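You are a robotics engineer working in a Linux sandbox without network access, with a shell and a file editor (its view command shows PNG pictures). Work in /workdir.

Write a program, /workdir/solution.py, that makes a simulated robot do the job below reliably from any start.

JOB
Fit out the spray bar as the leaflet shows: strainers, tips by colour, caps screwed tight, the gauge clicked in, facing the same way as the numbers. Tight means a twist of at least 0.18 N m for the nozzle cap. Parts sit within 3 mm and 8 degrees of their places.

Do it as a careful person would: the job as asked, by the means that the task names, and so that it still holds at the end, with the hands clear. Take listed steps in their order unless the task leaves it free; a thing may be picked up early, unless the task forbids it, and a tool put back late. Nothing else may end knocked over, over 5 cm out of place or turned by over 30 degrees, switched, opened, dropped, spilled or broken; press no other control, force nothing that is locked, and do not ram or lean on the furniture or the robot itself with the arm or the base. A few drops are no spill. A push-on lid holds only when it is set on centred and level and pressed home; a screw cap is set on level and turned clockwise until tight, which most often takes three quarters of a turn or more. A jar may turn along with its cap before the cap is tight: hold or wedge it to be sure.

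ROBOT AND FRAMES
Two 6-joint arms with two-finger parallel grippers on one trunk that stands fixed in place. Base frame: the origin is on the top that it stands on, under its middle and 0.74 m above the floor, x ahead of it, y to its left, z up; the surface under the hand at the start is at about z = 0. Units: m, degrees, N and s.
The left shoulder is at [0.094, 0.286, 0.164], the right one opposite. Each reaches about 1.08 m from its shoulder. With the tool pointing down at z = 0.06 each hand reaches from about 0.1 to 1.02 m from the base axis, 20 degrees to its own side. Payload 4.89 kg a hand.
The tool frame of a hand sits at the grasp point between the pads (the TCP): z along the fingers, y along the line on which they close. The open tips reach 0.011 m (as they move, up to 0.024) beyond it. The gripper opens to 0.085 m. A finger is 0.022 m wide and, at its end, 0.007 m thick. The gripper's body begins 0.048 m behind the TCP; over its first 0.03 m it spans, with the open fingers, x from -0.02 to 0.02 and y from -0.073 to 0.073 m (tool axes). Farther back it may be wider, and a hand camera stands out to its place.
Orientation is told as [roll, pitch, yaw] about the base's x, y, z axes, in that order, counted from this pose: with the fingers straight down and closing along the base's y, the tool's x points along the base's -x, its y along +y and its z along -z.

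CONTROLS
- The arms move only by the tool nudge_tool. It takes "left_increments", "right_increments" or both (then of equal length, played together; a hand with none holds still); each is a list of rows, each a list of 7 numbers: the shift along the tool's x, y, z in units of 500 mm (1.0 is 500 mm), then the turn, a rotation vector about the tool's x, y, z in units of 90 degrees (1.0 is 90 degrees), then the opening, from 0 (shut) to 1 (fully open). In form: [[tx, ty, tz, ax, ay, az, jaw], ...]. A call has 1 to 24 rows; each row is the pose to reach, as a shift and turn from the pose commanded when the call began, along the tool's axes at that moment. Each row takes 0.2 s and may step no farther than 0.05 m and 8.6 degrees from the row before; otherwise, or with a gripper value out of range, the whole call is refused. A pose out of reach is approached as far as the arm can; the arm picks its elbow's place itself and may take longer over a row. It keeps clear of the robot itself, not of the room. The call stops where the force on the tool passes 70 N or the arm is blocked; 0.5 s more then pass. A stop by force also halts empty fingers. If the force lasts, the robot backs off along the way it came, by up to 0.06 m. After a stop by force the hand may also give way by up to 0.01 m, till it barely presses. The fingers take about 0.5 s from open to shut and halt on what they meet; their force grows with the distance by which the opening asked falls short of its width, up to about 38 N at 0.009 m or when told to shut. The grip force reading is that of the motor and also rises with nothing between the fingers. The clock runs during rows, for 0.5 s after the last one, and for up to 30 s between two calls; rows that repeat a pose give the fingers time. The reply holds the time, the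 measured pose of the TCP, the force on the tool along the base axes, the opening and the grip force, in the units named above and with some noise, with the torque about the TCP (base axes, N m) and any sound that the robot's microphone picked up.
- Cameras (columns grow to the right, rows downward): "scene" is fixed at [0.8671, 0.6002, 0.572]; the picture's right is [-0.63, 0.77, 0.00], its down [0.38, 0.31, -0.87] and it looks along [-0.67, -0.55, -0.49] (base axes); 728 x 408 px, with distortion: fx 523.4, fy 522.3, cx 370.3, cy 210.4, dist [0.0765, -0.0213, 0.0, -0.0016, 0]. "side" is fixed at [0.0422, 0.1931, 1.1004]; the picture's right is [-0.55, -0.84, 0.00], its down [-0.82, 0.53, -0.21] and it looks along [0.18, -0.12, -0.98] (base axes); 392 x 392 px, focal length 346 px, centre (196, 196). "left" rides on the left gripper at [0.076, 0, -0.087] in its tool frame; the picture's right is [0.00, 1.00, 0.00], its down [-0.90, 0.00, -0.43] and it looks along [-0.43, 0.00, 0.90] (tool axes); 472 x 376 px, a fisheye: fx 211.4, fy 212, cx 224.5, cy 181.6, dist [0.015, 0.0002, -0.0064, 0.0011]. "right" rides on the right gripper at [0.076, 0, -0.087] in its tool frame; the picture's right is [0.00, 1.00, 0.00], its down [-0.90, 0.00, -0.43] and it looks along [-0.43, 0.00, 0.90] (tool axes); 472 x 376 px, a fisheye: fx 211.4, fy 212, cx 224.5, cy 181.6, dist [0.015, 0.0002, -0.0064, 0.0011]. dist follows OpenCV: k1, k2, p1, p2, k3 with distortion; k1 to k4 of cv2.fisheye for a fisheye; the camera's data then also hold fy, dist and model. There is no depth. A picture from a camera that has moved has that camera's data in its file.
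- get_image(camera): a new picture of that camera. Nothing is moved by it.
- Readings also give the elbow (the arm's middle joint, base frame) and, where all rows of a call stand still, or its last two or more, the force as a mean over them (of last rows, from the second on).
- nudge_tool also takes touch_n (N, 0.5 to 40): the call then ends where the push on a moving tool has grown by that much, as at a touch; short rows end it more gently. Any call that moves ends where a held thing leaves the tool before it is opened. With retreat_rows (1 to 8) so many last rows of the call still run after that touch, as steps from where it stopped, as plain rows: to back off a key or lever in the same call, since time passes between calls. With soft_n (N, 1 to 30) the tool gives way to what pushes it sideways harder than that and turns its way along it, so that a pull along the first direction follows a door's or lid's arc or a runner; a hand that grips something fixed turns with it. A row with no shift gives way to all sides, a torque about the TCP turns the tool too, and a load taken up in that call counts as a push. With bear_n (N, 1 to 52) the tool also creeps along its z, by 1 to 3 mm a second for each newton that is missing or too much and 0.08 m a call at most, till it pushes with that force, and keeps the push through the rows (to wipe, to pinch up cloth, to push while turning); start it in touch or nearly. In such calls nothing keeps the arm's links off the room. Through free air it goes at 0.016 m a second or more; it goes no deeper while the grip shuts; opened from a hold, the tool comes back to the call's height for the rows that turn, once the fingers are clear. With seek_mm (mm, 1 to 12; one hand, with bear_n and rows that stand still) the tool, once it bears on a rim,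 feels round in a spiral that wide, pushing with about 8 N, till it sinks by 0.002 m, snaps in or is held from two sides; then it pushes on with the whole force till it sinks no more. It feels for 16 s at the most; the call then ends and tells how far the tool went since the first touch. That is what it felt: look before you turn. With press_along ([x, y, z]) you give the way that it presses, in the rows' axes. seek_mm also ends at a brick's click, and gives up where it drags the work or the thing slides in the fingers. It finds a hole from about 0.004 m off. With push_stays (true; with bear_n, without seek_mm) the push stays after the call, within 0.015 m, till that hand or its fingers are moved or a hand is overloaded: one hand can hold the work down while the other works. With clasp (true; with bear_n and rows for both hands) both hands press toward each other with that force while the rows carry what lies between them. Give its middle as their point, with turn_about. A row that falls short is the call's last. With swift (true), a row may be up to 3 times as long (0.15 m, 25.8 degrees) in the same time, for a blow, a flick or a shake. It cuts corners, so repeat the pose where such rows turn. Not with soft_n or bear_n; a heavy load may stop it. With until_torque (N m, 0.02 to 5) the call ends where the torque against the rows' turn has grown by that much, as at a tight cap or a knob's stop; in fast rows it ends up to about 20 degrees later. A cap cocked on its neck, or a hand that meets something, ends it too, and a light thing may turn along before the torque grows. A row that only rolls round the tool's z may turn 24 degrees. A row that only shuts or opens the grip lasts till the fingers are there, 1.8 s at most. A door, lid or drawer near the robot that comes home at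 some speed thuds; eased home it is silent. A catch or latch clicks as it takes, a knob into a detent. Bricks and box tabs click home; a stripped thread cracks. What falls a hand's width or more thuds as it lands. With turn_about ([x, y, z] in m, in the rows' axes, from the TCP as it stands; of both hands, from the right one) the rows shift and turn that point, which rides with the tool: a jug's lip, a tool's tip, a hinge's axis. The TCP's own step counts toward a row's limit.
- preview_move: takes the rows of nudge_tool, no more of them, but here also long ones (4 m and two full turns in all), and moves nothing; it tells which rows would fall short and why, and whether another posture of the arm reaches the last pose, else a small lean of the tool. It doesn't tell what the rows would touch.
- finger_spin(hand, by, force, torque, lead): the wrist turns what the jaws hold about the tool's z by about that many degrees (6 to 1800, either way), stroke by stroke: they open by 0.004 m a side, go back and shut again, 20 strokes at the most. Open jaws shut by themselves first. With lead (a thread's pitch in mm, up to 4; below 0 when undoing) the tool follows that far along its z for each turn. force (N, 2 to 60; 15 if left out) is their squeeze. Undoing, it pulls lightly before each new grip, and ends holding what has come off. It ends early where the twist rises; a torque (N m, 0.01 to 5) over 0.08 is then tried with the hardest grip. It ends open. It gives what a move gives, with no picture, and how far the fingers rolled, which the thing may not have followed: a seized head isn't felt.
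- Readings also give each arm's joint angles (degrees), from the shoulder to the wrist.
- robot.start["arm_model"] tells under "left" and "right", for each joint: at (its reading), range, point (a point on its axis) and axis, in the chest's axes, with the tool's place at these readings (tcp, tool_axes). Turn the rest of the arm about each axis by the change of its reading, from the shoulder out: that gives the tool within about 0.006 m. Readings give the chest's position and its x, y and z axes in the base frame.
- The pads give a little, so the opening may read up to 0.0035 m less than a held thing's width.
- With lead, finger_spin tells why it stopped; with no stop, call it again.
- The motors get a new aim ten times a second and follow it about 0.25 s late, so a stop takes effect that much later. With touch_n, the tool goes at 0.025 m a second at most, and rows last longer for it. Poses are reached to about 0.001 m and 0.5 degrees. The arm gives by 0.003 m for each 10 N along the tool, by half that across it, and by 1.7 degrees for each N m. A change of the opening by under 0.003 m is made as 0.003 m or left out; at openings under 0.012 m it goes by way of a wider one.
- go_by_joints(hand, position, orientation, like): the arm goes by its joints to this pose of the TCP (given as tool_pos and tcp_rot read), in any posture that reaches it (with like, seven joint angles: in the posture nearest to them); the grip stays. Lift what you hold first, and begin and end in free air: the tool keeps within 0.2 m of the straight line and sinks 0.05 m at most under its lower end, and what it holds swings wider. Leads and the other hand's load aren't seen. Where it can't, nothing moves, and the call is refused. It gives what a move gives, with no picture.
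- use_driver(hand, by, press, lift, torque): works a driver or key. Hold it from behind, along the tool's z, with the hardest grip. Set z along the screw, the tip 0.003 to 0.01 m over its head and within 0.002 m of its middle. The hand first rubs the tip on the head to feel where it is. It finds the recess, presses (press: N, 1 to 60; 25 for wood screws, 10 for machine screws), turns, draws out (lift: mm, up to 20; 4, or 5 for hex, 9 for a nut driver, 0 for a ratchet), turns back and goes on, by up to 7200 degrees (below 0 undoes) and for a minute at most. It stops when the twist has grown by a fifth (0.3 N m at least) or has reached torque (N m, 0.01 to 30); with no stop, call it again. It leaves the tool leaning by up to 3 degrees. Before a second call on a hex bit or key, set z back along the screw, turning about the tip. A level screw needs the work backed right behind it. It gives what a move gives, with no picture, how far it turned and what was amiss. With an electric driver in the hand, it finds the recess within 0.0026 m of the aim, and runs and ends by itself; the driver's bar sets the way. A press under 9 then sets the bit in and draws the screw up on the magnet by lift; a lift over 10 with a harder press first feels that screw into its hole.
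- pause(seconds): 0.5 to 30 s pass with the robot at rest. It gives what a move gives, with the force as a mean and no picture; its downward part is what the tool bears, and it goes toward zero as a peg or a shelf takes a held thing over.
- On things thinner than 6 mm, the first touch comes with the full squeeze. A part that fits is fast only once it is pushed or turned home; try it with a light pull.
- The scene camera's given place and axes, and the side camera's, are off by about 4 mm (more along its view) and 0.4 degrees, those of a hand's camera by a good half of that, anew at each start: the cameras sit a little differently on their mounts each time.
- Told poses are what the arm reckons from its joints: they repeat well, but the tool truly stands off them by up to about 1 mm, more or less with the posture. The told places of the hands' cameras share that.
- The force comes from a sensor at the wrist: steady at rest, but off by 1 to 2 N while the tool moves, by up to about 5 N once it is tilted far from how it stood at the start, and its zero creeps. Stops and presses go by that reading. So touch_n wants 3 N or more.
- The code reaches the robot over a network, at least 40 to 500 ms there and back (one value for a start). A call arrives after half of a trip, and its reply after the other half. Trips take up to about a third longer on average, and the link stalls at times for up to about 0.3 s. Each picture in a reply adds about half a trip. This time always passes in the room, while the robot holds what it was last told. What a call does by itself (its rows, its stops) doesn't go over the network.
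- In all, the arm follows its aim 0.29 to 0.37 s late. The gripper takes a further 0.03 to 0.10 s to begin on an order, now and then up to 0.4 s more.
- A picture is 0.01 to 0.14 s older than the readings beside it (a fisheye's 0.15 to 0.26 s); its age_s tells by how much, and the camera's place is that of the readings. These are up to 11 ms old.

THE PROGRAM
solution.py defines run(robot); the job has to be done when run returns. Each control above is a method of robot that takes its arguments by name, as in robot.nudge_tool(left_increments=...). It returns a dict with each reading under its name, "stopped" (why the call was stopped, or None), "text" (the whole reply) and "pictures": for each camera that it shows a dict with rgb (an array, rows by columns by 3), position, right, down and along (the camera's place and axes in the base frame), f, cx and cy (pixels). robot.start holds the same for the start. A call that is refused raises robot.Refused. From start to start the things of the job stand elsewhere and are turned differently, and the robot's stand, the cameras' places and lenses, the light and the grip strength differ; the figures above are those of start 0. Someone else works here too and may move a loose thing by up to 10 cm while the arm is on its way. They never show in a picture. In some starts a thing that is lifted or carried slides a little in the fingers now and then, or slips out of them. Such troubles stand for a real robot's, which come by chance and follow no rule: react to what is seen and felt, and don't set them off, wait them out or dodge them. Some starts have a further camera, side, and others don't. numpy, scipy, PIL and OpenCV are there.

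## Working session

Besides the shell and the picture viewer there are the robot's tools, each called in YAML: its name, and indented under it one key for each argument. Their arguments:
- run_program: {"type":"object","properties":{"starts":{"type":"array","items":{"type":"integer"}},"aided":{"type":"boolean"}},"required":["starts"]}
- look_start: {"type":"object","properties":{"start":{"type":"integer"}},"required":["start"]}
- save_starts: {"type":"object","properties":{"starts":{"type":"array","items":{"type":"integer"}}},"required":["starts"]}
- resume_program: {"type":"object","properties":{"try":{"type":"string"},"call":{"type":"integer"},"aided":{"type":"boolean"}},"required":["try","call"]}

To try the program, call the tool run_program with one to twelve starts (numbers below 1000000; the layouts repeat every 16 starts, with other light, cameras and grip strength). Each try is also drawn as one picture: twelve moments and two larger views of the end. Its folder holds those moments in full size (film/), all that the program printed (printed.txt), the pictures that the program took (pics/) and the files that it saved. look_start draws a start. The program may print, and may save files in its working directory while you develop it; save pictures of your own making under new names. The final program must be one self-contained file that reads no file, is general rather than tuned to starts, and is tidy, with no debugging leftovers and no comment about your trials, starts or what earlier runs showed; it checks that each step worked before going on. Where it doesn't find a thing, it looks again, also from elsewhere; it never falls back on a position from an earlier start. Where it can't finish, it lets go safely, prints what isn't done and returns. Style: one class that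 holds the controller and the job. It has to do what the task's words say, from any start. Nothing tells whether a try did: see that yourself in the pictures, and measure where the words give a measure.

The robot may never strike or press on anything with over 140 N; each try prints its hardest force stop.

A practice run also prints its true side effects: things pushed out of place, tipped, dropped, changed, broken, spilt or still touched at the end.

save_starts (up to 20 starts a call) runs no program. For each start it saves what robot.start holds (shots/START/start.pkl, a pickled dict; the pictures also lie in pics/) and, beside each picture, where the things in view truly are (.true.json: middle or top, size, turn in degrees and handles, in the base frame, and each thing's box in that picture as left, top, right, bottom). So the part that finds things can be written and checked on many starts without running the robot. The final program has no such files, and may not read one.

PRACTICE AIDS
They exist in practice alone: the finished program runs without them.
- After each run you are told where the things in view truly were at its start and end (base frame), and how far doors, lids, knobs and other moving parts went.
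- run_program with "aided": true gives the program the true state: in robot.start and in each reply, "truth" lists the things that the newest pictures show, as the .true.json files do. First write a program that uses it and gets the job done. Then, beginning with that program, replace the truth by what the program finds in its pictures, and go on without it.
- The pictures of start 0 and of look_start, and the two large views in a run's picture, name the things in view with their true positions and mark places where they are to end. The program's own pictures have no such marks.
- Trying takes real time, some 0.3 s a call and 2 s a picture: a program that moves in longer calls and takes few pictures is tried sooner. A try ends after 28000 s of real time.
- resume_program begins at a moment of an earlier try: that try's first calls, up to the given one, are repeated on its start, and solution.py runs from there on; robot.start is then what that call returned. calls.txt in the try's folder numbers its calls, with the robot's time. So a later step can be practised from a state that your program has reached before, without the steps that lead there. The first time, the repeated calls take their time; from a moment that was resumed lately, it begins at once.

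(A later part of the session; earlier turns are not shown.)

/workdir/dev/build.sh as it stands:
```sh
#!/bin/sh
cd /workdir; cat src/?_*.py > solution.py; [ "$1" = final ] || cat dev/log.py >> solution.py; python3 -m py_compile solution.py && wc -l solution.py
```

```bash
cd /workdir && cat src/f_job.py | sed -n 1,520p
```

```text
# ---------------------------------------------------------------- the controller and the job

class SprayBarFitter:
    """Drives the robot and keeps track of the table. A step that fails raises RuntimeError and is tried anew."""

    def __init__(self, robot):
        self.robot, self.readings = robot, robot.start
        chest = np.array(robot.start["chest position"])
        self.arms = {hand: read_arm(robot.start["arm_model"][hand], chest) for hand in HANDS}
        self.jaws = dict.fromkeys(HANDS, FULL_OPENING)
        self.held = dict.fromkeys(HANDS)
        self.eyes = dict.fromkeys(HANDS, CAMERA_EYE)
        self.lenses = {}
        self.floor = LEAFLET[:, 2].max() + 0.015  # how low the hands may travel
        self.fixtures, self.seats, self.loose, self.overview = [], [], [], []
        self.phantoms = []                        # parts that were listed, but not there on a closer look
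        self.course, self.shunned = DOWN, []      # the tool's axes as last asked for, and those that led to setbacks
        self.regrips = 0                          # how often the present part has been set down on purpose
        self.holds = {kind.name: list_holds(kind) for kind in KINDS}
        self.steps = [Record(kind=kind, neck=neck, name=f"{kind.name} {neck + 1}", attempts=0)
                      for kinds in ([STRAINER] * 4, [TIPS[colour] for colour in TIP_COLOURS], [CAP] * 4)
                      for neck, kind in enumerate(kinds)] + [Record(kind=GAUGE, neck=4, name="gauge", attempts=0)]

    # ------------------------------------------------------------ moving

    def tool(self, hand):
        turned = Rotation.from_euler("xyz", self.readings[hand + "_tcp_rot"], degrees=True).as_matrix()
        return Record(place=np.array(self.readings[hand + "_tool_pos"]), axes=turned @ DOWN)

    def joints(self, hand):
        return np.delete(self.readings[hand + "_joint angles"], 2)[None]

    def opening(self, hand):
        return self.readings[hand + "_opening"]

    def call(self, hand, control, /, **arguments):
        """Use a control that moves a hand; tells why it stopped early, if it did."""
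        self.readings = getattr(self.robot, control)(**arguments)
        hold = self.held[hand]
        if hold and self.opening(hand) < hold.width - 0.0045:
            self.held[hand] = None
            raise RuntimeError(f"the {hold.kind.name} slipped out of the fingers")
        return self.readings["stopped"]

    def nudge(self, hand, shifts, turns, **options):
        """One call, with its rows as shifts and rotation vectors along the tool's axes."""
        jaws = np.full((len(shifts), 1), self.jaws[hand] / FULL_OPENING)
        rows = np.hstack([np.divide(shifts, 0.5), np.divide(turns, 90), jaws])
        return self.call(hand, "nudge_tool", **{hand + "_increments": rows.tolist()}, **options)

    def follow(self, hand, places, axes, touch=None):
        """Take the tool through these poses; tells whether it was stopped by a touch of that force."""
        while len(places):
            tool = self.tool(hand)
            turns = rotation_vector(tool.axes.T @ axes[:24])
            count = np.cumprod(norm(turns) < 120).sum()
            if self.nudge(hand, (places[:count] - tool.place) @ tool.axes, turns[:count], **({"touch_n": touch} if touch else {})):
                if touch and "blocked" not in self.readings["stopped"]:
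                    return True
                raise RuntimeError(self.readings["stopped"])
            tool = self.tool(hand)
            if norm(tool.place - places[count - 1]) > 0.008 or norm(rotation_vector(tool.axes.T @ axes[count - 1])) > 1.5:
                raise RuntimeError(f"the {hand} hand fell short of its aim")
            places, axes = places[count:], axes[count:]
        return False

    def slide(self, hand, place, axes=None, step=0.02, touch=None):
        """Go straight to a nearby pose, and come to rest there."""
        tool = self.tool(hand)
        turned = np.zeros(3) if axes is None else rotation_vector(axes @ tool.axes.T)
        count = int(max(norm(place - tool.place) / step, norm(turned) / 5)) + 1
        shares = np.minimum(np.arange(1, count + (1 if touch else 3)) / count, 1)[:, None]
        return self.follow(hand, tool.place + shares * (place - tool.place), turn_by(shares * turned) @ tool.axes, touch)

    def grip(self, hand, opening):
        self.jaws[hand] = min(opening, FULL_OPENING)
        self.nudge(hand, STILL, STILL)

    def travel(self, hand, place, axes):
        """Go to a pose by the shortest way that is clear of the robot and of the things on the table."""
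        arm, tool = self.arms[hand], self.tool(hand)
        self.course = axes

        def exits(start, turned):
            away = unit(UP - turned[:, 2])
            joints = inverse(arm, start + np.array([0 * UP, 0.04 * UP, 0.1 * away, 0.2 * away]), [turned] * 4)
            return joints[joint_room(arm, joints) > -4.5]

        starts, ends = exits(tool.place, tool.axes), exits(place, axes)
        if not len(starts) or not len(ends):
            raise RuntimeError("a pose is out of reach")
        middle = (starts[-1] + ends[-1]) / 2
        ready = np.hstack([middle[:1], self.parked(hand)[0, 1:5], middle[5:]])
        detours = [[middle + way * size] for way in np.vstack([np.eye(6), -np.eye(6)]) for size in (10, 30)]
        for middles in ([[], [ready]], detours):
            routes = [np.array([starts[0], start, *between, end, ends[0]])
                      for start, between, end in product(starts, middles, ends)]
            for route in sorted(routes, key=lambda corners: norm(np.diff(corners, axis=0) * JOINT_WEIGHTS).sum()):
                path = pace(arm, route)
                if self.is_clear(hand, np.linspace(path[:-1], path[1:], 3, axis=1).reshape(-1, 6)):
                    self.follow(hand, *forward(arm, np.vstack([path[1:], path[-1:], path[-1:]]))[:2])
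                    return
        raise RuntimeError(f"the {hand} hand finds no clear way")

    def parked(self, hand):
        return inverse(self.arms[hand], (0.42, np.sign(self.arms[hand].base[1]) * 0.5, 0.35), DOWN)

    def park(self, hand):
        if np.abs(self.joints(hand) - self.parked(hand)).max() > 2:
            places, axes, _ = forward(self.arms[hand], self.parked(hand))
            self.travel(hand, places[0], axes[0])

    # ------------------------------------------------------------ what is in the way

    def obstacles(self, but=None):
        """Spheres that cover the loose parts, the necks and what is mounted on them."""
        loose = [carried(part.kind.spheres, part.place, part.axes) for part in self.loose if part is not but]
        return np.vstack([POST[:1], *loose, *[seat.spheres for seat in self.seats if seat is not but]])

    def thing_gaps(self, spheres, but=None):
        fixed = [depth_outside(fixture, spheres[..., :3]) - spheres[..., 3] for fixture in self.fixtures]
        return np.min([gaps(spheres, self.obstacles(but)), *fixed], 0)

    def shape(self, hand):
        """Spheres that cover a hand and what it holds, in the tool frame."""
        hold, spheres = self.held[hand], hand_spheres(self.opening(hand))
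        return np.vstack([spheres, carried(hold.kind.spheres, hold.place, hold.axes)]) if hold else spheres

    def arm_body(self, hand, joints):
        return np.concatenate(arm_spheres(self.arms[hand], joints, hand_spheres(self.opening(hand))), 1)[0]

    def robot_room(self, hand, joints, shape, other_body):
        """What is left of the margins that the robot keeps to itself, and the spheres that move."""
        tool, forearm, column = arm_spheres(self.arms[hand], joints, shape)
        moving = np.concatenate([tool, forearm], 1)
        room = np.min([gaps(tool, column).min(1) - 0.025, gaps(moving, POST).min(1) - 0.025,
                       gaps(moving, other_body).min(1) - 0.03, joint_room(self.arms[hand], joints) * MM], 0)
        return room, moving

    def table_room(self, spheres):
        """What is left of the margins to the table and to the things on it."""
        return np.minimum(self.thing_gaps(spheres) - 0.012, spheres[..., 2] - spheres[..., 3] - self.floor).min(-1)

    def room(self, hand, joints):
        """What is left of all the margins for travelling, in each of these postures."""
        other_body = self.arm_body(OTHER[hand], self.joints(OTHER[hand]))
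        room, moving = self.robot_room(hand, joints, self.shape(hand), other_body)
        return np.nan_to_num(np.minimum(room, self.table_room(moving)), nan=-1)

    def is_clear(self, hand, path):
        """Whether a path keeps all margins. Near its ends it may be as tight as they are."""
        room = self.room(hand, path)
        least = [min(room[end], 0) * ramp(norm((path - path[end]) * JOINT_WEIGHTS), 25, 10) for end in (0, -1)]
        return (room > np.minimum(*least) - 0.002).all()

    # ------------------------------------------------------------ planning

    def hand_costs(self, pose, places, axes, shapes, but, clutter):
        """How awkward the hand stands in these poses round a part; infinite where it would hit something."""
        spheres = carried(shapes, places, axes)
        table, things = (spheres[..., 2] - spheres[..., 3]).min(1), self.thing_gaps(spheres, but).min(1)
        sights = beads(pose.place, places + axes @ (CAMERA_EYE - UP * APPROACH), 9, 0.015)[:, 2:]
        costs = (angle(axes[..., 2], -UP) / 40) ** 2 + 2 * axes[:, 2, 1] ** 2 + ramp(table, 0.004, 0.001)
        costs += 4 * ramp(things, 0.01, 0) ** 2 + 6 * ramp(things, 0.003, 0) ** 2
        costs += 2 * ramp(self.thing_gaps(sights, but).min(1), 0, -0.015)
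        if clutter:
            costs += 12 * ramp(clutter_gaps(clutter, spheres).min(1), 0.005, -0.003) ** 2
        for shunned in self.shunned:
            costs += 2 * ramp(np.einsum("nij,ij->n", axes, shunned), 2, 3)
        return np.where((table > 0.001) & (things > 0), costs, np.inf)

    def arm_costs(self, hand, places, axes, shapes):
        """How awkward the arm stands in, over and behind these poses; infinite where it can't."""
        idle, rooms, limits = self.arm_body(OTHER[hand], self.parked(OTHER[hand])), [], []
        for way in (0 * UP, UP, -axes[..., 2]):
            joints = inverse(self.arms[hand], places + way * APPROACH, axes)
            room, moving = self.robot_room(hand, joints, shapes, idle)
            rooms += [room, self.table_room(moving[:, shapes.shape[1]:])]
            limits.append(joint_room(self.arms[hand], joints))
        room = np.min(rooms, 0)
        return np.where(room > 0, 3 * ramp(room, 0.02, 0) ** 2 + ramp(np.min(limits, 0), 25, 0), np.inf)

    def rate(self, hand, pose, holds, but=None, clutter=(), like=None):
        """For each hold, the cheapest pose of the tool that has the part in this pose; like is a turn to keep near."""
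        spins = pose.axes @ turn(UP, np.arange(0, 360, 15 if pose.kind.round else 360))
        axes = spins @ np.array([hold.axes.T for hold in holds])[:, None]
        places = pose.place - np.einsum("hsij,hj->hsi", axes, [hold.place for hold in holds])
        reached = joint_room(self.arms[hand], inverse(self.arms[hand], places, axes)).reshape(len(holds), -1) > 0
        owners, spun = np.nonzero(reached & (angle(axes[..., 2], -UP) < STEEPEST) & (np.abs(axes[..., 2, 1]) < 0.75))
        places, axes = places[owners, spun], axes[owners, spun]
        shapes = np.array([working_shape(hold.width) for hold in holds])[owners]
        costs = self.hand_costs(pose, places, axes, shapes, but, clutter)
        if like is not None:
            costs += 1.5 * ramp(np.einsum("nij,ij->n", axes, like), 3, 2.5)
        least, best, waiting = np.full(len(holds), np.inf), {}, np.argsort(costs)
        while len(waiting := waiting[costs[waiting] < least[owners[waiting]]]):
            batch, waiting = waiting[:100], waiting[100:]
            for k, cost in zip(batch, costs[batch] + self.arm_costs(hand, places[batch], axes[batch], shapes[batch])):
                if cost < least[owners[k]]:
                    least[owners[k]] = cost
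                    best[owners[k]] = Record(place=places[k], axes=axes[k], cost=cost, hold=holds[owners[k]])
        return list(best.values())

    def seated(self, kind, seat):
        """The pose that a part is to have on its seat."""
        return Record(kind=kind, place=seat.place + UP * kind.seat, axes=seat.axes, seat=seat)

    def free_spots(self):
        """Points of the table with much room round them, where both picking and setting down are easy."""
        grid = level_grid((0.1, -0.42), (0.5, 0.42), 0.005, 0.013)
        free = np.fmax.reduce(top_views(self.overview, "bare", grid) * (1 - top_views(self.overview, "dark", grid))) > 0.5
        free &= gaps(np.dstack([grid, np.zeros(free.shape)]), self.obstacles()) > 0
        room = distance_transform_edt(np.pad(free, 1))[1:-1, 1:-1] * 0.005
        room *= np.min([norm(grid[..., :2] - arm.base[:2]) for arm in self.arms.values()], 0) > 0.26
        spots = []
        while room.max() > 0.03 and len(spots) < 4:
            spots.append(grid.reshape(-1, 3)[room.argmax()])
            room *= norm(grid - spots[-1]) > 0.1
        return [spot * [1, 1, 0] for spot in spots]

    def stages(self, kind, hold=None):
        """Poses in which a part may be set down, each with a cost; the dearest have it just as it is held."""
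        stances = [(rest_axes(kind, tilt, 0), 0, cost) for tilt, cost in kind.stages.items()]
        if hold:
            stances.append((DOWN @ hold.axes, fingertip(0) - hold.place[2] + 0.003, 12))
        for (stance, least, cost), (rank, spot) in product(stances, enumerate(self.free_spots())):
            for heading in (90, 270, 180, 0)[:1 if kind.round and stance[2, 2] == 1 else 4]:
                yield Record(kind=kind, place=spot + UP * max(stand_height(kind, stance), least),
                             axes=turn(UP, heading) @ stance, seat=None, tries=0, cost=5 + cost + 0.3 * rank)

    def plan(self, part, seat, clutter, last=None):
        """How to take a part and where to put it: on its seat or, where that is much easier, down for a new grip."""
        @cache
        def picks(hand, mounting):
            holds = [hold for hold in self.holds[part.kind.name] if hold.mounts or not mounting]
            return self.rate(hand, part, holds, part, clutter, last.pick.axes if last and last.hand == hand else None)

        hands, best = sorted(HANDS, key=lambda name: norm(self.arms[name].base - part.place)), Record(cost=np.inf)
        for goal, hand in product([self.seated(part.kind, seat), *self.stages(part.kind)], hands):
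            base = (0 if goal.seat else goal.cost + 4 * self.regrips) + (2 if last and last.hand != hand else 0)
            if base + 3 > best.cost:
                continue
            hopeful = {id(pick.hold): pick for pick in picks(hand, bool(goal.seat))
                       if base + pick.cost + pick.hold.cost + 0.5 < best.cost}
            holds = [pick.hold for pick in hopeful.values()]
< truncated lines 248-263 >
...           self.lenses[hand] = make_lens(picture)
        arm = arm_spheres(self.arms[hand], self.joints(hand), hand_spheres(self.opening(hand)))[1:]
        body = np.vstack([POST + [0, 0, 0, 0.02], arm[0][0], arm[1][0], self.arm_body(OTHER[hand], self.joints(OTHER[hand]))])
        return Record(side=hand, rgb=picture["rgb"], tool=self.tool(hand), opening=self.opening(hand), body=body, hold=self.held[hand])

    def develop(self, photo):
        """Add a picture's lines of sight, its colour layers, and what is known to hide things in it."""
        lens, tool = self.lenses[photo.side], photo.tool
        shot = Record(**vars(photo), lens=lens, eye=placed(self.eyes[photo.side], tool), axes=tool.axes @ CAMERA_AXES)
        shot.sight = (lens.sight @ shot.axes.T).astype(np.float32)
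        fingers = [solid_distance(shot, solid(placed(piece, tool))) for piece in gripper_pieces(photo.opening)]
        shot.hand = shot.fingers = lens.outside | np.isfinite(fingers).any(0)
        if photo.hold:
            load = Record(kind=photo.hold.kind, place=placed(photo.hold.place, tool), axes=tool.axes @ photo.hold.axes)
            shot.hand = shot.fingers | silhouette(shot, load, 0.003)
        spheres = np.vstack([photo.body, *[seat.spheres + [0, 0, 0, 0.003] for seat in self.seats]])
        shot.depth = np.min([sphere_distance(shot, spheres), *[solid_distance(shot, fixture) for fixture in self.fixtures]], 0)
        ground = shot.eye[:2] - shot.sight[..., :2] * (shot.eye[2] / np.minimum(shot.sight[..., 2:], -MM))
        table = ((ground > TABLE_LOW) & (ground < TABLE_HIGH)).all(-1) & ~shot.hand & np.isinf(shot.depth)
        shot.layers = split_layers(photo.rgb, np.median(photo.rgb[table if table.any() else ~shot.hand], 0).astype(np.float32))
        return shot

    def inspect(self, hand, pose, target, spread=52):
        """Two pictures of a target, about spread degrees apart, with the tool turned as in this pose and near it."""
        offsets = np.array(list(product((-15, 15), range(-120, 121, 20), (-50, -80), (10, 35, 70)))) * MM
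        places = placed(offsets[:, :3], pose) + offsets[:, 3:] * UP
        eyes = places + pose.axes @ self.eyes[hand]
        hidden = self.thing_gaps(beads(target, eyes, 9, 0.005)[:, 2:]).min(1) < 0
        fingers = carried(self.shape(hand), places, pose.axes)
        covered = ramp(gaps(beads(target, eyes, 16, 0.0)[:, :10], fingers).min(1), 0.012, 0)
        costs = norm(eyes - target) / 0.04 + (offsets[:, 1] / 0.06) ** 2 + (offsets[:, 0] > 0)
        costs += 3 * hidden + 4 * covered + 4 * ramp(angle(eyes - target, UP), 48, 75)
        costs[self.room(hand, inverse(self.arms[hand], places, [pose.axes] * len(places))) < 0] = np.inf
        pairs = costs + costs[:, None] + np.maximum(spread - angle(eyes - target, eyes[:, None] - target), 0) / 2
        if np.isinf(pairs.min()):
            raise RuntimeError(f"the {hand} hand has no room to look")
        shots = []
        for place in sorted(places[list(np.unravel_index(pairs.argmin(), pairs.shape))], key=lambda p: norm(p - self.tool(hand).place)):
            self.travel(hand, place, pose.axes)
            shots.append(self.develop(self.photograph(hand)))
        return shots

    def sweep(self, viewpoints):
        """Pictures of the whole table."""
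        photos = []
        for hand in HANDS[::-1]:
            self.park(OTHER[hand])
            self.jaws[hand] = FULL_OPENING
            for x, y, pitch in viewpoints:
                self.travel(hand, np.array([x, y * np.sign(self.arms[hand].base[1]), 0.34]), turn(Y, pitch) @ DOWN)
                photos.append(self.photograph(hand))
        return photos

    def find_fixtures(self):
        """Calibrate the cameras on the pads, and find the leaflet and the bar."""
        for hand in HANDS:
            place = self.tool(hand).place
            self.slide(hand, place + UP * max(0.35 - place[2], 0))
        photos = []
        for viewpoints in VIEWPOINTS:
            photos += self.sweep(viewpoints)
            for hand in HANDS:
                own = [self.develop(photo) for photo in photos if photo.side == hand]
                self.eyes[hand] = self.eyes[hand] + camera_offset(own)
            shots = [self.develop(photo) for photo in photos]
            leaflet, bar = find_leaflet(shots), find_bar(shots)
            if leaflet.match > 0.25 and bar.match > 0.2:
                break
        else:
            raise RuntimeError("the spray bar or its leaflet isn't found")
        self.fixtures = [solid(placed(LEAFLET, leaflet), 0.012)]
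        self.fixtures += [solid(placed(piece, bar), 0.001) for piece in (BAR_BODY, *BAR_FEET, *BAR_INLET)]
        for along in (*NECK_PLACES, 0):
            place = placed(np.array([0, along, NECK_TOP]), bar)
            self.seats.append(Record(place=place, axes=bar.axes @ turn(UP, 180), done=[], doubtful=False,
                                     spheres=np.array([[*(place - UP * 0.008), 0.0135]])))
        self.floor = 0.035
        self.take_stock(photos)

    def take_stock(self, photos):
        """List the loose parts that are still needed."""
        self.overview, self.loose = [self.develop(photo) for photo in photos], []
        for kind in KINDS[::-1]:
            count = self.needed(kind)
            spots = find_spots(self.overview, kind.paints[0], kind.radius, 0.016, count + 3) if count else []
            found = [locate(self.overview, kind, spot, kind.rests[:1 if kind.round else 2])
                     for spot in spots if not self.claimed(spot, self.loose)]
            for part in found:
                part.match -= 0.2 * self.claimed(placed(kind.middle, part), self.phantoms)
                part.tries = 0
            self.loose += sorted(found, key=lambda part: -part.match)[:count]

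    def needed(self, kind):
        return sum(step.kind is kind for step in self.steps)

    @staticmethod
    def claimed(spot, parts):
        """How many of these parts lie at a spot."""
        return sum(norm((placed(part.kind.middle, part) - spot)[:2]) < 0.015 for part in parts)

    def find_again(self, shots, part):
        """Set a part's pose right from close pictures; it may have been moved. Tells how far it was off."""
        kind, middle = part.kind, placed(part.kind.middle, part)
        others = [other for other in self.loose if other is not part and other.kind is kind]
        spots = find_spots(shots, kind.paints[0], kind.radius, max(middle[2], 0.012), 5, middle - 0.13, middle + 0.13)
        for spot in sorted([middle, *spots], key=lambda spot: (spot is middle, norm(spot - middle))):
            seen = locate(shots, kind, spot, kind.rests)
            if 0.55 < seen.match < 0.88:
                seen = max(seen, locate(shots, kind, placed(kind.middle, seen), kind.rests), key=lambda fit: fit.match)
            if seen.match > SURE and not self.claimed(placed(kind.middle, seen), others):
                off = norm(seen.place - part.place)
                part.place, part.axes = seen.place, seen.axes
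                if kind is GAUGE:
                    face_dial(shots, part)
                return off
        self.loose = [other for other in self.loose if other is not part]
        self.phantoms.append(part)
        raise RuntimeError(f"the {kind.name} isn't where it was seen")

    def find_seat(self, shots, seat):
        """The middle of the top of a neck or of the socket, going by what is uppermost on it."""
        if seat.done:
            top = seat.done[-1].kind
            seen = find_upright(shots, top.mounted, seat.place + UP * top.seat, 0.0007)
            place, clear = seen.place - UP * top.seat, seen.match > SURE
        elif seat is self.seats[4]:
            seen = find_upright(shots, SOCKET, seat.place, 0.0007)
            place, clear = seen.place, seen.match > SURE
        else:
            place, match = find_rim(shots, seat.place)
            clear = match > 0.1
        if not clear or norm(place - seat.place) > 0.008:
            raise RuntimeError("the place on the bar doesn't look as it should")
        place = np.append(place[:2], NECK_TOP)
        seat.place = seat.place + (place - seat.place) * (0.4 if seat.done else 1)  # mounted parts have some play
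        return place

    # ------------------------------------------------------------ handling

    def fetch(self, part, seat):
        """Look closely at a part and lift it; returns the plan that it was taken for."""
        try:
            plan = self.plan(part, seat, find_clutter(self.overview, part, 0.006))
        except RuntimeError:  # its pose is still rough, so look from above
            plan = self.plan(Record(kind=part.kind, place=part.place + UP * 0.06, axes=part.axes), seat, ())
        for _ in range(4):
            last = plan
            self.park(OTHER[plan.hand])
            self.jaws[plan.hand] = plan.pick.hold.width + 2 * PLAY
            shots = self.inspect(plan.hand, plan.pick, part.place)
            off = self.find_again(shots, part)
            plan = self.plan(part, seat, find_clutter(shots, part, 0.002), last)
            if off < 0.025 and plan.hand == last.hand and norm(rotation_vector(plan.pick.axes.T @ last.pick.axes)) < 35:
                break
        else:
            raise RuntimeError(f"the {part.kind.name} isn't seen clearly")
        self.close_on(plan.hand, plan.pick)
        self.loose = [other for other in self.loose if other is not part]
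        self.held[plan.hand] = plan.pick.hold
        self.lift(plan.hand)
        return plan

    def close_on(self, hand, pick):
        """Bring the fingers round a part and shut them."""
        self.jaws[hand] = pick.hold.width + 2 * PLAY
        self.travel(hand, pick.place - pick.axes[:, 2] * APPROACH, pick.axes)
        self.slide(hand, pick.place, pick.axes, step=0.003, touch=6)
        if norm(self.tool(hand).place - pick.place) > 0.0025:
            raise RuntimeError(f"the fingers met something on their way to the {pick.hold.kind.name}")
        self.grip(hand, 0)
        if not -0.0035 < self.opening(hand) - pick.hold.width < 0.0025:
            raise RuntimeError(f"the fingers missed the {pick.hold.kind.name}")

    def lift(self, hand):
        """Raise the held part: straight up or, close beside the bar, back along the tool."""
        tool = self.tool(hand)
        ways = np.array([UP, 0.1 * UP - tool.axes[:, 2]]) * APPROACH
        swept = carried(self.shape(hand), tool.place + np.linspace(0.2 * ways, ways, 6), tool.axes)
        room = np.minimum(self.thing_gaps(swept).min((0, 2)), 0.003)
        self.slide(hand, tool.place + ways[room.argmax()], step=0.012)

    def let_go(self, hand):
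        """Open the fingers and draw them out of the way."""
        self.held[hand] = None
        if not self.jaws[hand]:
            self.grip(hand, self.opening(hand) + 2 * PLAY)
        tool = self.tool(hand)
        self.slide(hand, tool.place - tool.axes[:, 2] * APPROACH, step=0.012)

    def aim(self, hand, goal, like):
        """The pose of the tool that has the held part at its goal."""
        for put in self.rate(hand, goal, [self.held[hand]], goal.seat, like=like):
            return put
        raise RuntimeError(f"the {goal.kind.name} can't be put in place as it is held")

    def lower(self, hand, put, rise):
        """Lower the held part till it touches, slowly over the last rise; returns how far above its goal it is."""
        self.travel(hand, put.place + UP * (rise + 0.03), put.axes)
        self.slide(hand, put.place + UP * (rise + 0.01), put.axes)
        self.slide(hand, put.place - UP * 0.002, put.axes, step=0.0012, touch=5)
        return self.tool(hand).place[2] - put.place[2]

    def set_aside(self, hand, planned=(), like=None):
        """Set the held part down on a free spot of the table."""
        hold = self.held[hand]
        for goals in (planned, self.stages(hold.kind, hold)):
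            options = [(goal, put) for goal in goals for put in self.rate(hand, goal, [hold], like=like)]
            if options:
                goal, put = min(options, key=lambda option: option[0].cost + option[1].cost)
                self.lower(hand, put, 0)
                self.loose.insert(0, goal)
                return self.let_go(hand)
        raise RuntimeError(f"there is nowhere to set the {hold.kind.name} down")

    def insert(self, hand, goal, like):
        """Look at the held part and its seat, bring it home there, and let go."""
        kind, seat = goal.kind, goal.seat
        put, rise, slack = self.aim(hand, goal, like), kind.entry - kind.seat, kind.home - kind.seat
        shots = self.inspect(hand, Record(place=put.place + UP * rise, axes=put.axes), goal.place, 24)
        self.held[hand], seat.doubtful = find_held(shots, self.held[hand]), kind is not GAUGE
        sighted = self.find_seat(shots, seat)
        goal.place = (seat.place if kind is CAP else sighted) + UP * kind.seat
        put = self.aim(hand, goal, put.axes)
        if self.lower(hand, put, rise) > slack or kind is GAUGE:
            self.feel_in(hand, kind)
        if not (self.holds_fast(hand) if kind is GAUGE else self.tool(hand).place[2] - put.place[2] < slack):
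            raise RuntimeError(f"the {kind.name} doesn't go in")
        self.let_go(hand)

    def feel_in(self, hand, kind):
        """Feel round for the hole under the held part, and push it in."""
        down = -self.tool(hand).axes[2]
        self.nudge(hand, STILL, STILL, bear_n=kind.push, seek_mm=kind.seek, press_along=down.tolist())

    def holds_fast(self, hand):
        """Whether the gauge was heard to click in, or else withstands a light pull."""
        if "snap" in self.readings["text"]:
            return True
        return self.slide(hand, self.tool(hand).place + UP * 0.005, step=0.0005, touch=5)

    def reach_over(self, goal):
        """A hand, the nearer one if it can, and its pose for gripping a part on its seat; a cap from straight above."""
        holds = [hold for hold in self.holds[goal.kind.name]
                 if hold.mounts and hold.cost == 0 and (hold.lean == 0 or goal.kind is not CAP)]
        for hand in sorted(HANDS, key=lambda name: norm(self.tool(name).place - goal.place)):
            picks = self.rate(hand, goal, holds, goal.seat, like=self.tool(hand).axes)
            if picks:
                self.park(OTHER[hand])
                return hand, min(picks, key=lambda pick: pick.cost)
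        raise RuntimeError(f"the place of the {goal.kind.name} is out of reach")

    def is_seated(self, goal):
        """Look whether a part sits upright on its seat."""
        hand, pick = self.reach_over(goal)
        self.jaws[hand] = pick.hold.width + 2 * PLAY
        shots = self.inspect(hand, pick, goal.place)
        seen = find_upright(shots, goal.kind.mounted, goal.place, 0.0007 if goal.kind is CAP else 0.003)
        return seen.match > (0.88 if goal.kind is STRAINER else SURE) and norm(seen.place - goal.place) < 0.0045
```

```bash
cd /workdir && sed -n 520,640p src/f_job.py; sed -n 245,266p src/f_job.py; dev/build.sh; python -c "import solution"; ls runs | tail -3
```

```text
        return seen.match > (0.88 if goal.kind is STRAINER else SURE) and norm(seen.place - goal.place) < 0.0045

    def spin(self, hand, by, torque):
        """Screw or unscrew; tells how far the fingers rolled, and whether the twist rose to that torque."""
        stop = self.call(hand, "finger_spin", hand=hand, by=by, force=20, torque=torque, lead=THREAD_PITCH * np.sign(by))
        self.jaws[hand] = self.opening(hand)
        return abs(self.readings["fingers rolled"]), "torque asked" in (stop or "")

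    def tighten(self, goal):
        """Screw down a cap that is set on its neck. One that binds early is cocked, and is taken off again."""
        hand, pick = self.reach_over(goal)
        self.close_on(hand, pick)
        turned = 0
        for _ in range(3):
            rolled, tight = self.spin(hand, 720, CAP_TORQUE)
            turned += rolled
            if tight:
                break
        if tight and turned > 540:
            return self.let_go(hand)
        self.spin(hand, -1440, 3 * CAP_TORQUE)
        self.grip(hand, 0)
        self.held[hand] = pick.hold
        raise RuntimeError("the cap doesn't screw down")

    def back_off(self):
        """After a setback: set down what is held, and draw the hands up."""
        for hand in HANDS:
            place = self.tool(hand).place
            low = place[2] < 0.15
            stuck = low and self.held[hand] and self.slide(hand, place + UP * APPROACH, step=0.002, touch=8)
            if self.held[hand] and not stuck:
                self.set_aside(hand)
            elif low:
                self.let_go(hand)

    # ------------------------------------------------------------ the job

    def choose(self, kind, thorough):
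        """The part to take next. The table is surveyed anew if one is missing or none has served."""
        def listed():
            return sorted((part for part in self.loose if part.kind is kind), key=lambda part: part.tries // 2)

        if len(listed()) < self.needed(kind) or listed()[0].tries > 3:
            self.phantoms += [part for part in listed() if part.tries > 3]
            self.take_stock(self.sweep(sum(VIEWPOINTS[:1 + thorough], ())))
        for part in listed():
            part.tries += 1
            return part
        raise RuntimeError(f"no {kind.name} is found")

    def attempt(self, step):
        """Take a part one move on, and strike its step off the list once it is fitted."""
        kind, seat = step.kind, self.seats[step.neck]
        goal = self.seated(kind, seat)
        if not (seat.doubtful and self.is_seated(goal)):
            if seat.doubtful and seat.done and not self.is_seated(self.seated(seat.done[-1].kind, seat)):
                self.steps.insert(0, seat.done.pop())
                raise RuntimeError(f"{self.steps[0].name} has come off")
            plan = self.fetch(self.choose(kind, step.attempts > 3), seat)
            if not plan.goal.seat:
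                self.regrips += 1
                return self.set_aside(plan.hand, [plan.goal], plan.put.axes)
            goal = plan.goal
            self.insert(plan.hand, goal, plan.put.axes)
            if kind is not GAUGE and not self.is_seated(goal):
                raise RuntimeError(f"the {kind.name} isn't seated")
        if kind is CAP:
            self.tighten(goal)
        seat.spheres = np.vstack([seat.spheres, carried(kind.spheres, goal.place, goal.axes)])
        seat.done.append(self.steps.pop(0))
        seat.doubtful, self.shunned, self.regrips = False, [], 0

    def work(self):
        """Go through the steps in their order."""
        while self.steps:
            step = self.steps[0]
            step.attempts += 1
            if step.attempts > 14:
                raise RuntimeError(f"{step.name} could not be fitted")
            try:
                if self.shunned:
                    self.back_off()
                self.attempt(step)
            except (RuntimeError, self.robot.Refused) as setback:
                self.report(f"Trying again: {setback}.")
                self.shunned.append(self.course)

    def report(self, news):
        print(news)

    def withdraw(self):
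        """Leave nothing in the hands, and take them clear of the work."""
        for action in (self.back_off, self.back_off, *[partial(self.park, hand) for hand in HANDS]):
            with suppress(RuntimeError, self.robot.Refused):
                action()

    def run(self):
        try:
            self.find_fixtures()
            self.work()
        except (RuntimeError, self.robot.Refused) as failure:
            self.report(f"Stopped: {failure}. Not done: {', '.join(step.name for step in self.steps)}.")
        finally:
            self.withdraw()


def run(robot):
    SprayBarFitter(robot).run()
            hopeful = {id(pick.hold): pick for pick in picks(hand, bool(goal.seat))
                       if base + pick.cost + pick.hold.cost + 0.5 < best.cost}
            holds = [pick.hold for pick in hopeful.values()]
            for put in self.rate(hand, goal, holds, goal.seat or part) if holds else ():
                pick = hopeful[id(put.hold)]
                cost = base + pick.cost + put.cost + put.hold.cost
                if cost < best.cost:
                    best = Record(hand=hand, pick=pick, put=put, goal=goal, cost=cost)
        if np.isinf(best.cost):
            raise RuntimeError(f"no grip reaches the {part.kind.name}")
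        return best

    # ------------------------------------------------------------ seeing

    def photograph(self, hand):
        """A picture of a hand's camera, with how the robot stood."""
        picture = self.robot.get_image(camera=hand)["pictures"][hand]
        if hand not in self.lenses:
            self.lenses[hand] = make_lens(picture)
        arm = arm_spheres(self.arms[hand], self.joints(hand), hand_spheres(self.opening(hand)))[1:]
        body = np.vstack([POST + [0, 0, 0, 0.02], arm[0][0], arm[1][0], self.arm_body(OTHER[hand], self.joints(OTHER[hand]))])
        return Record(side=hand, rgb=picture["rgb"], tool=self.tool(hand), opening=self.opening(hand), body=body, hold=self.held[hand])
1488 solution.py
014_start43
014_start44
014_start47
```

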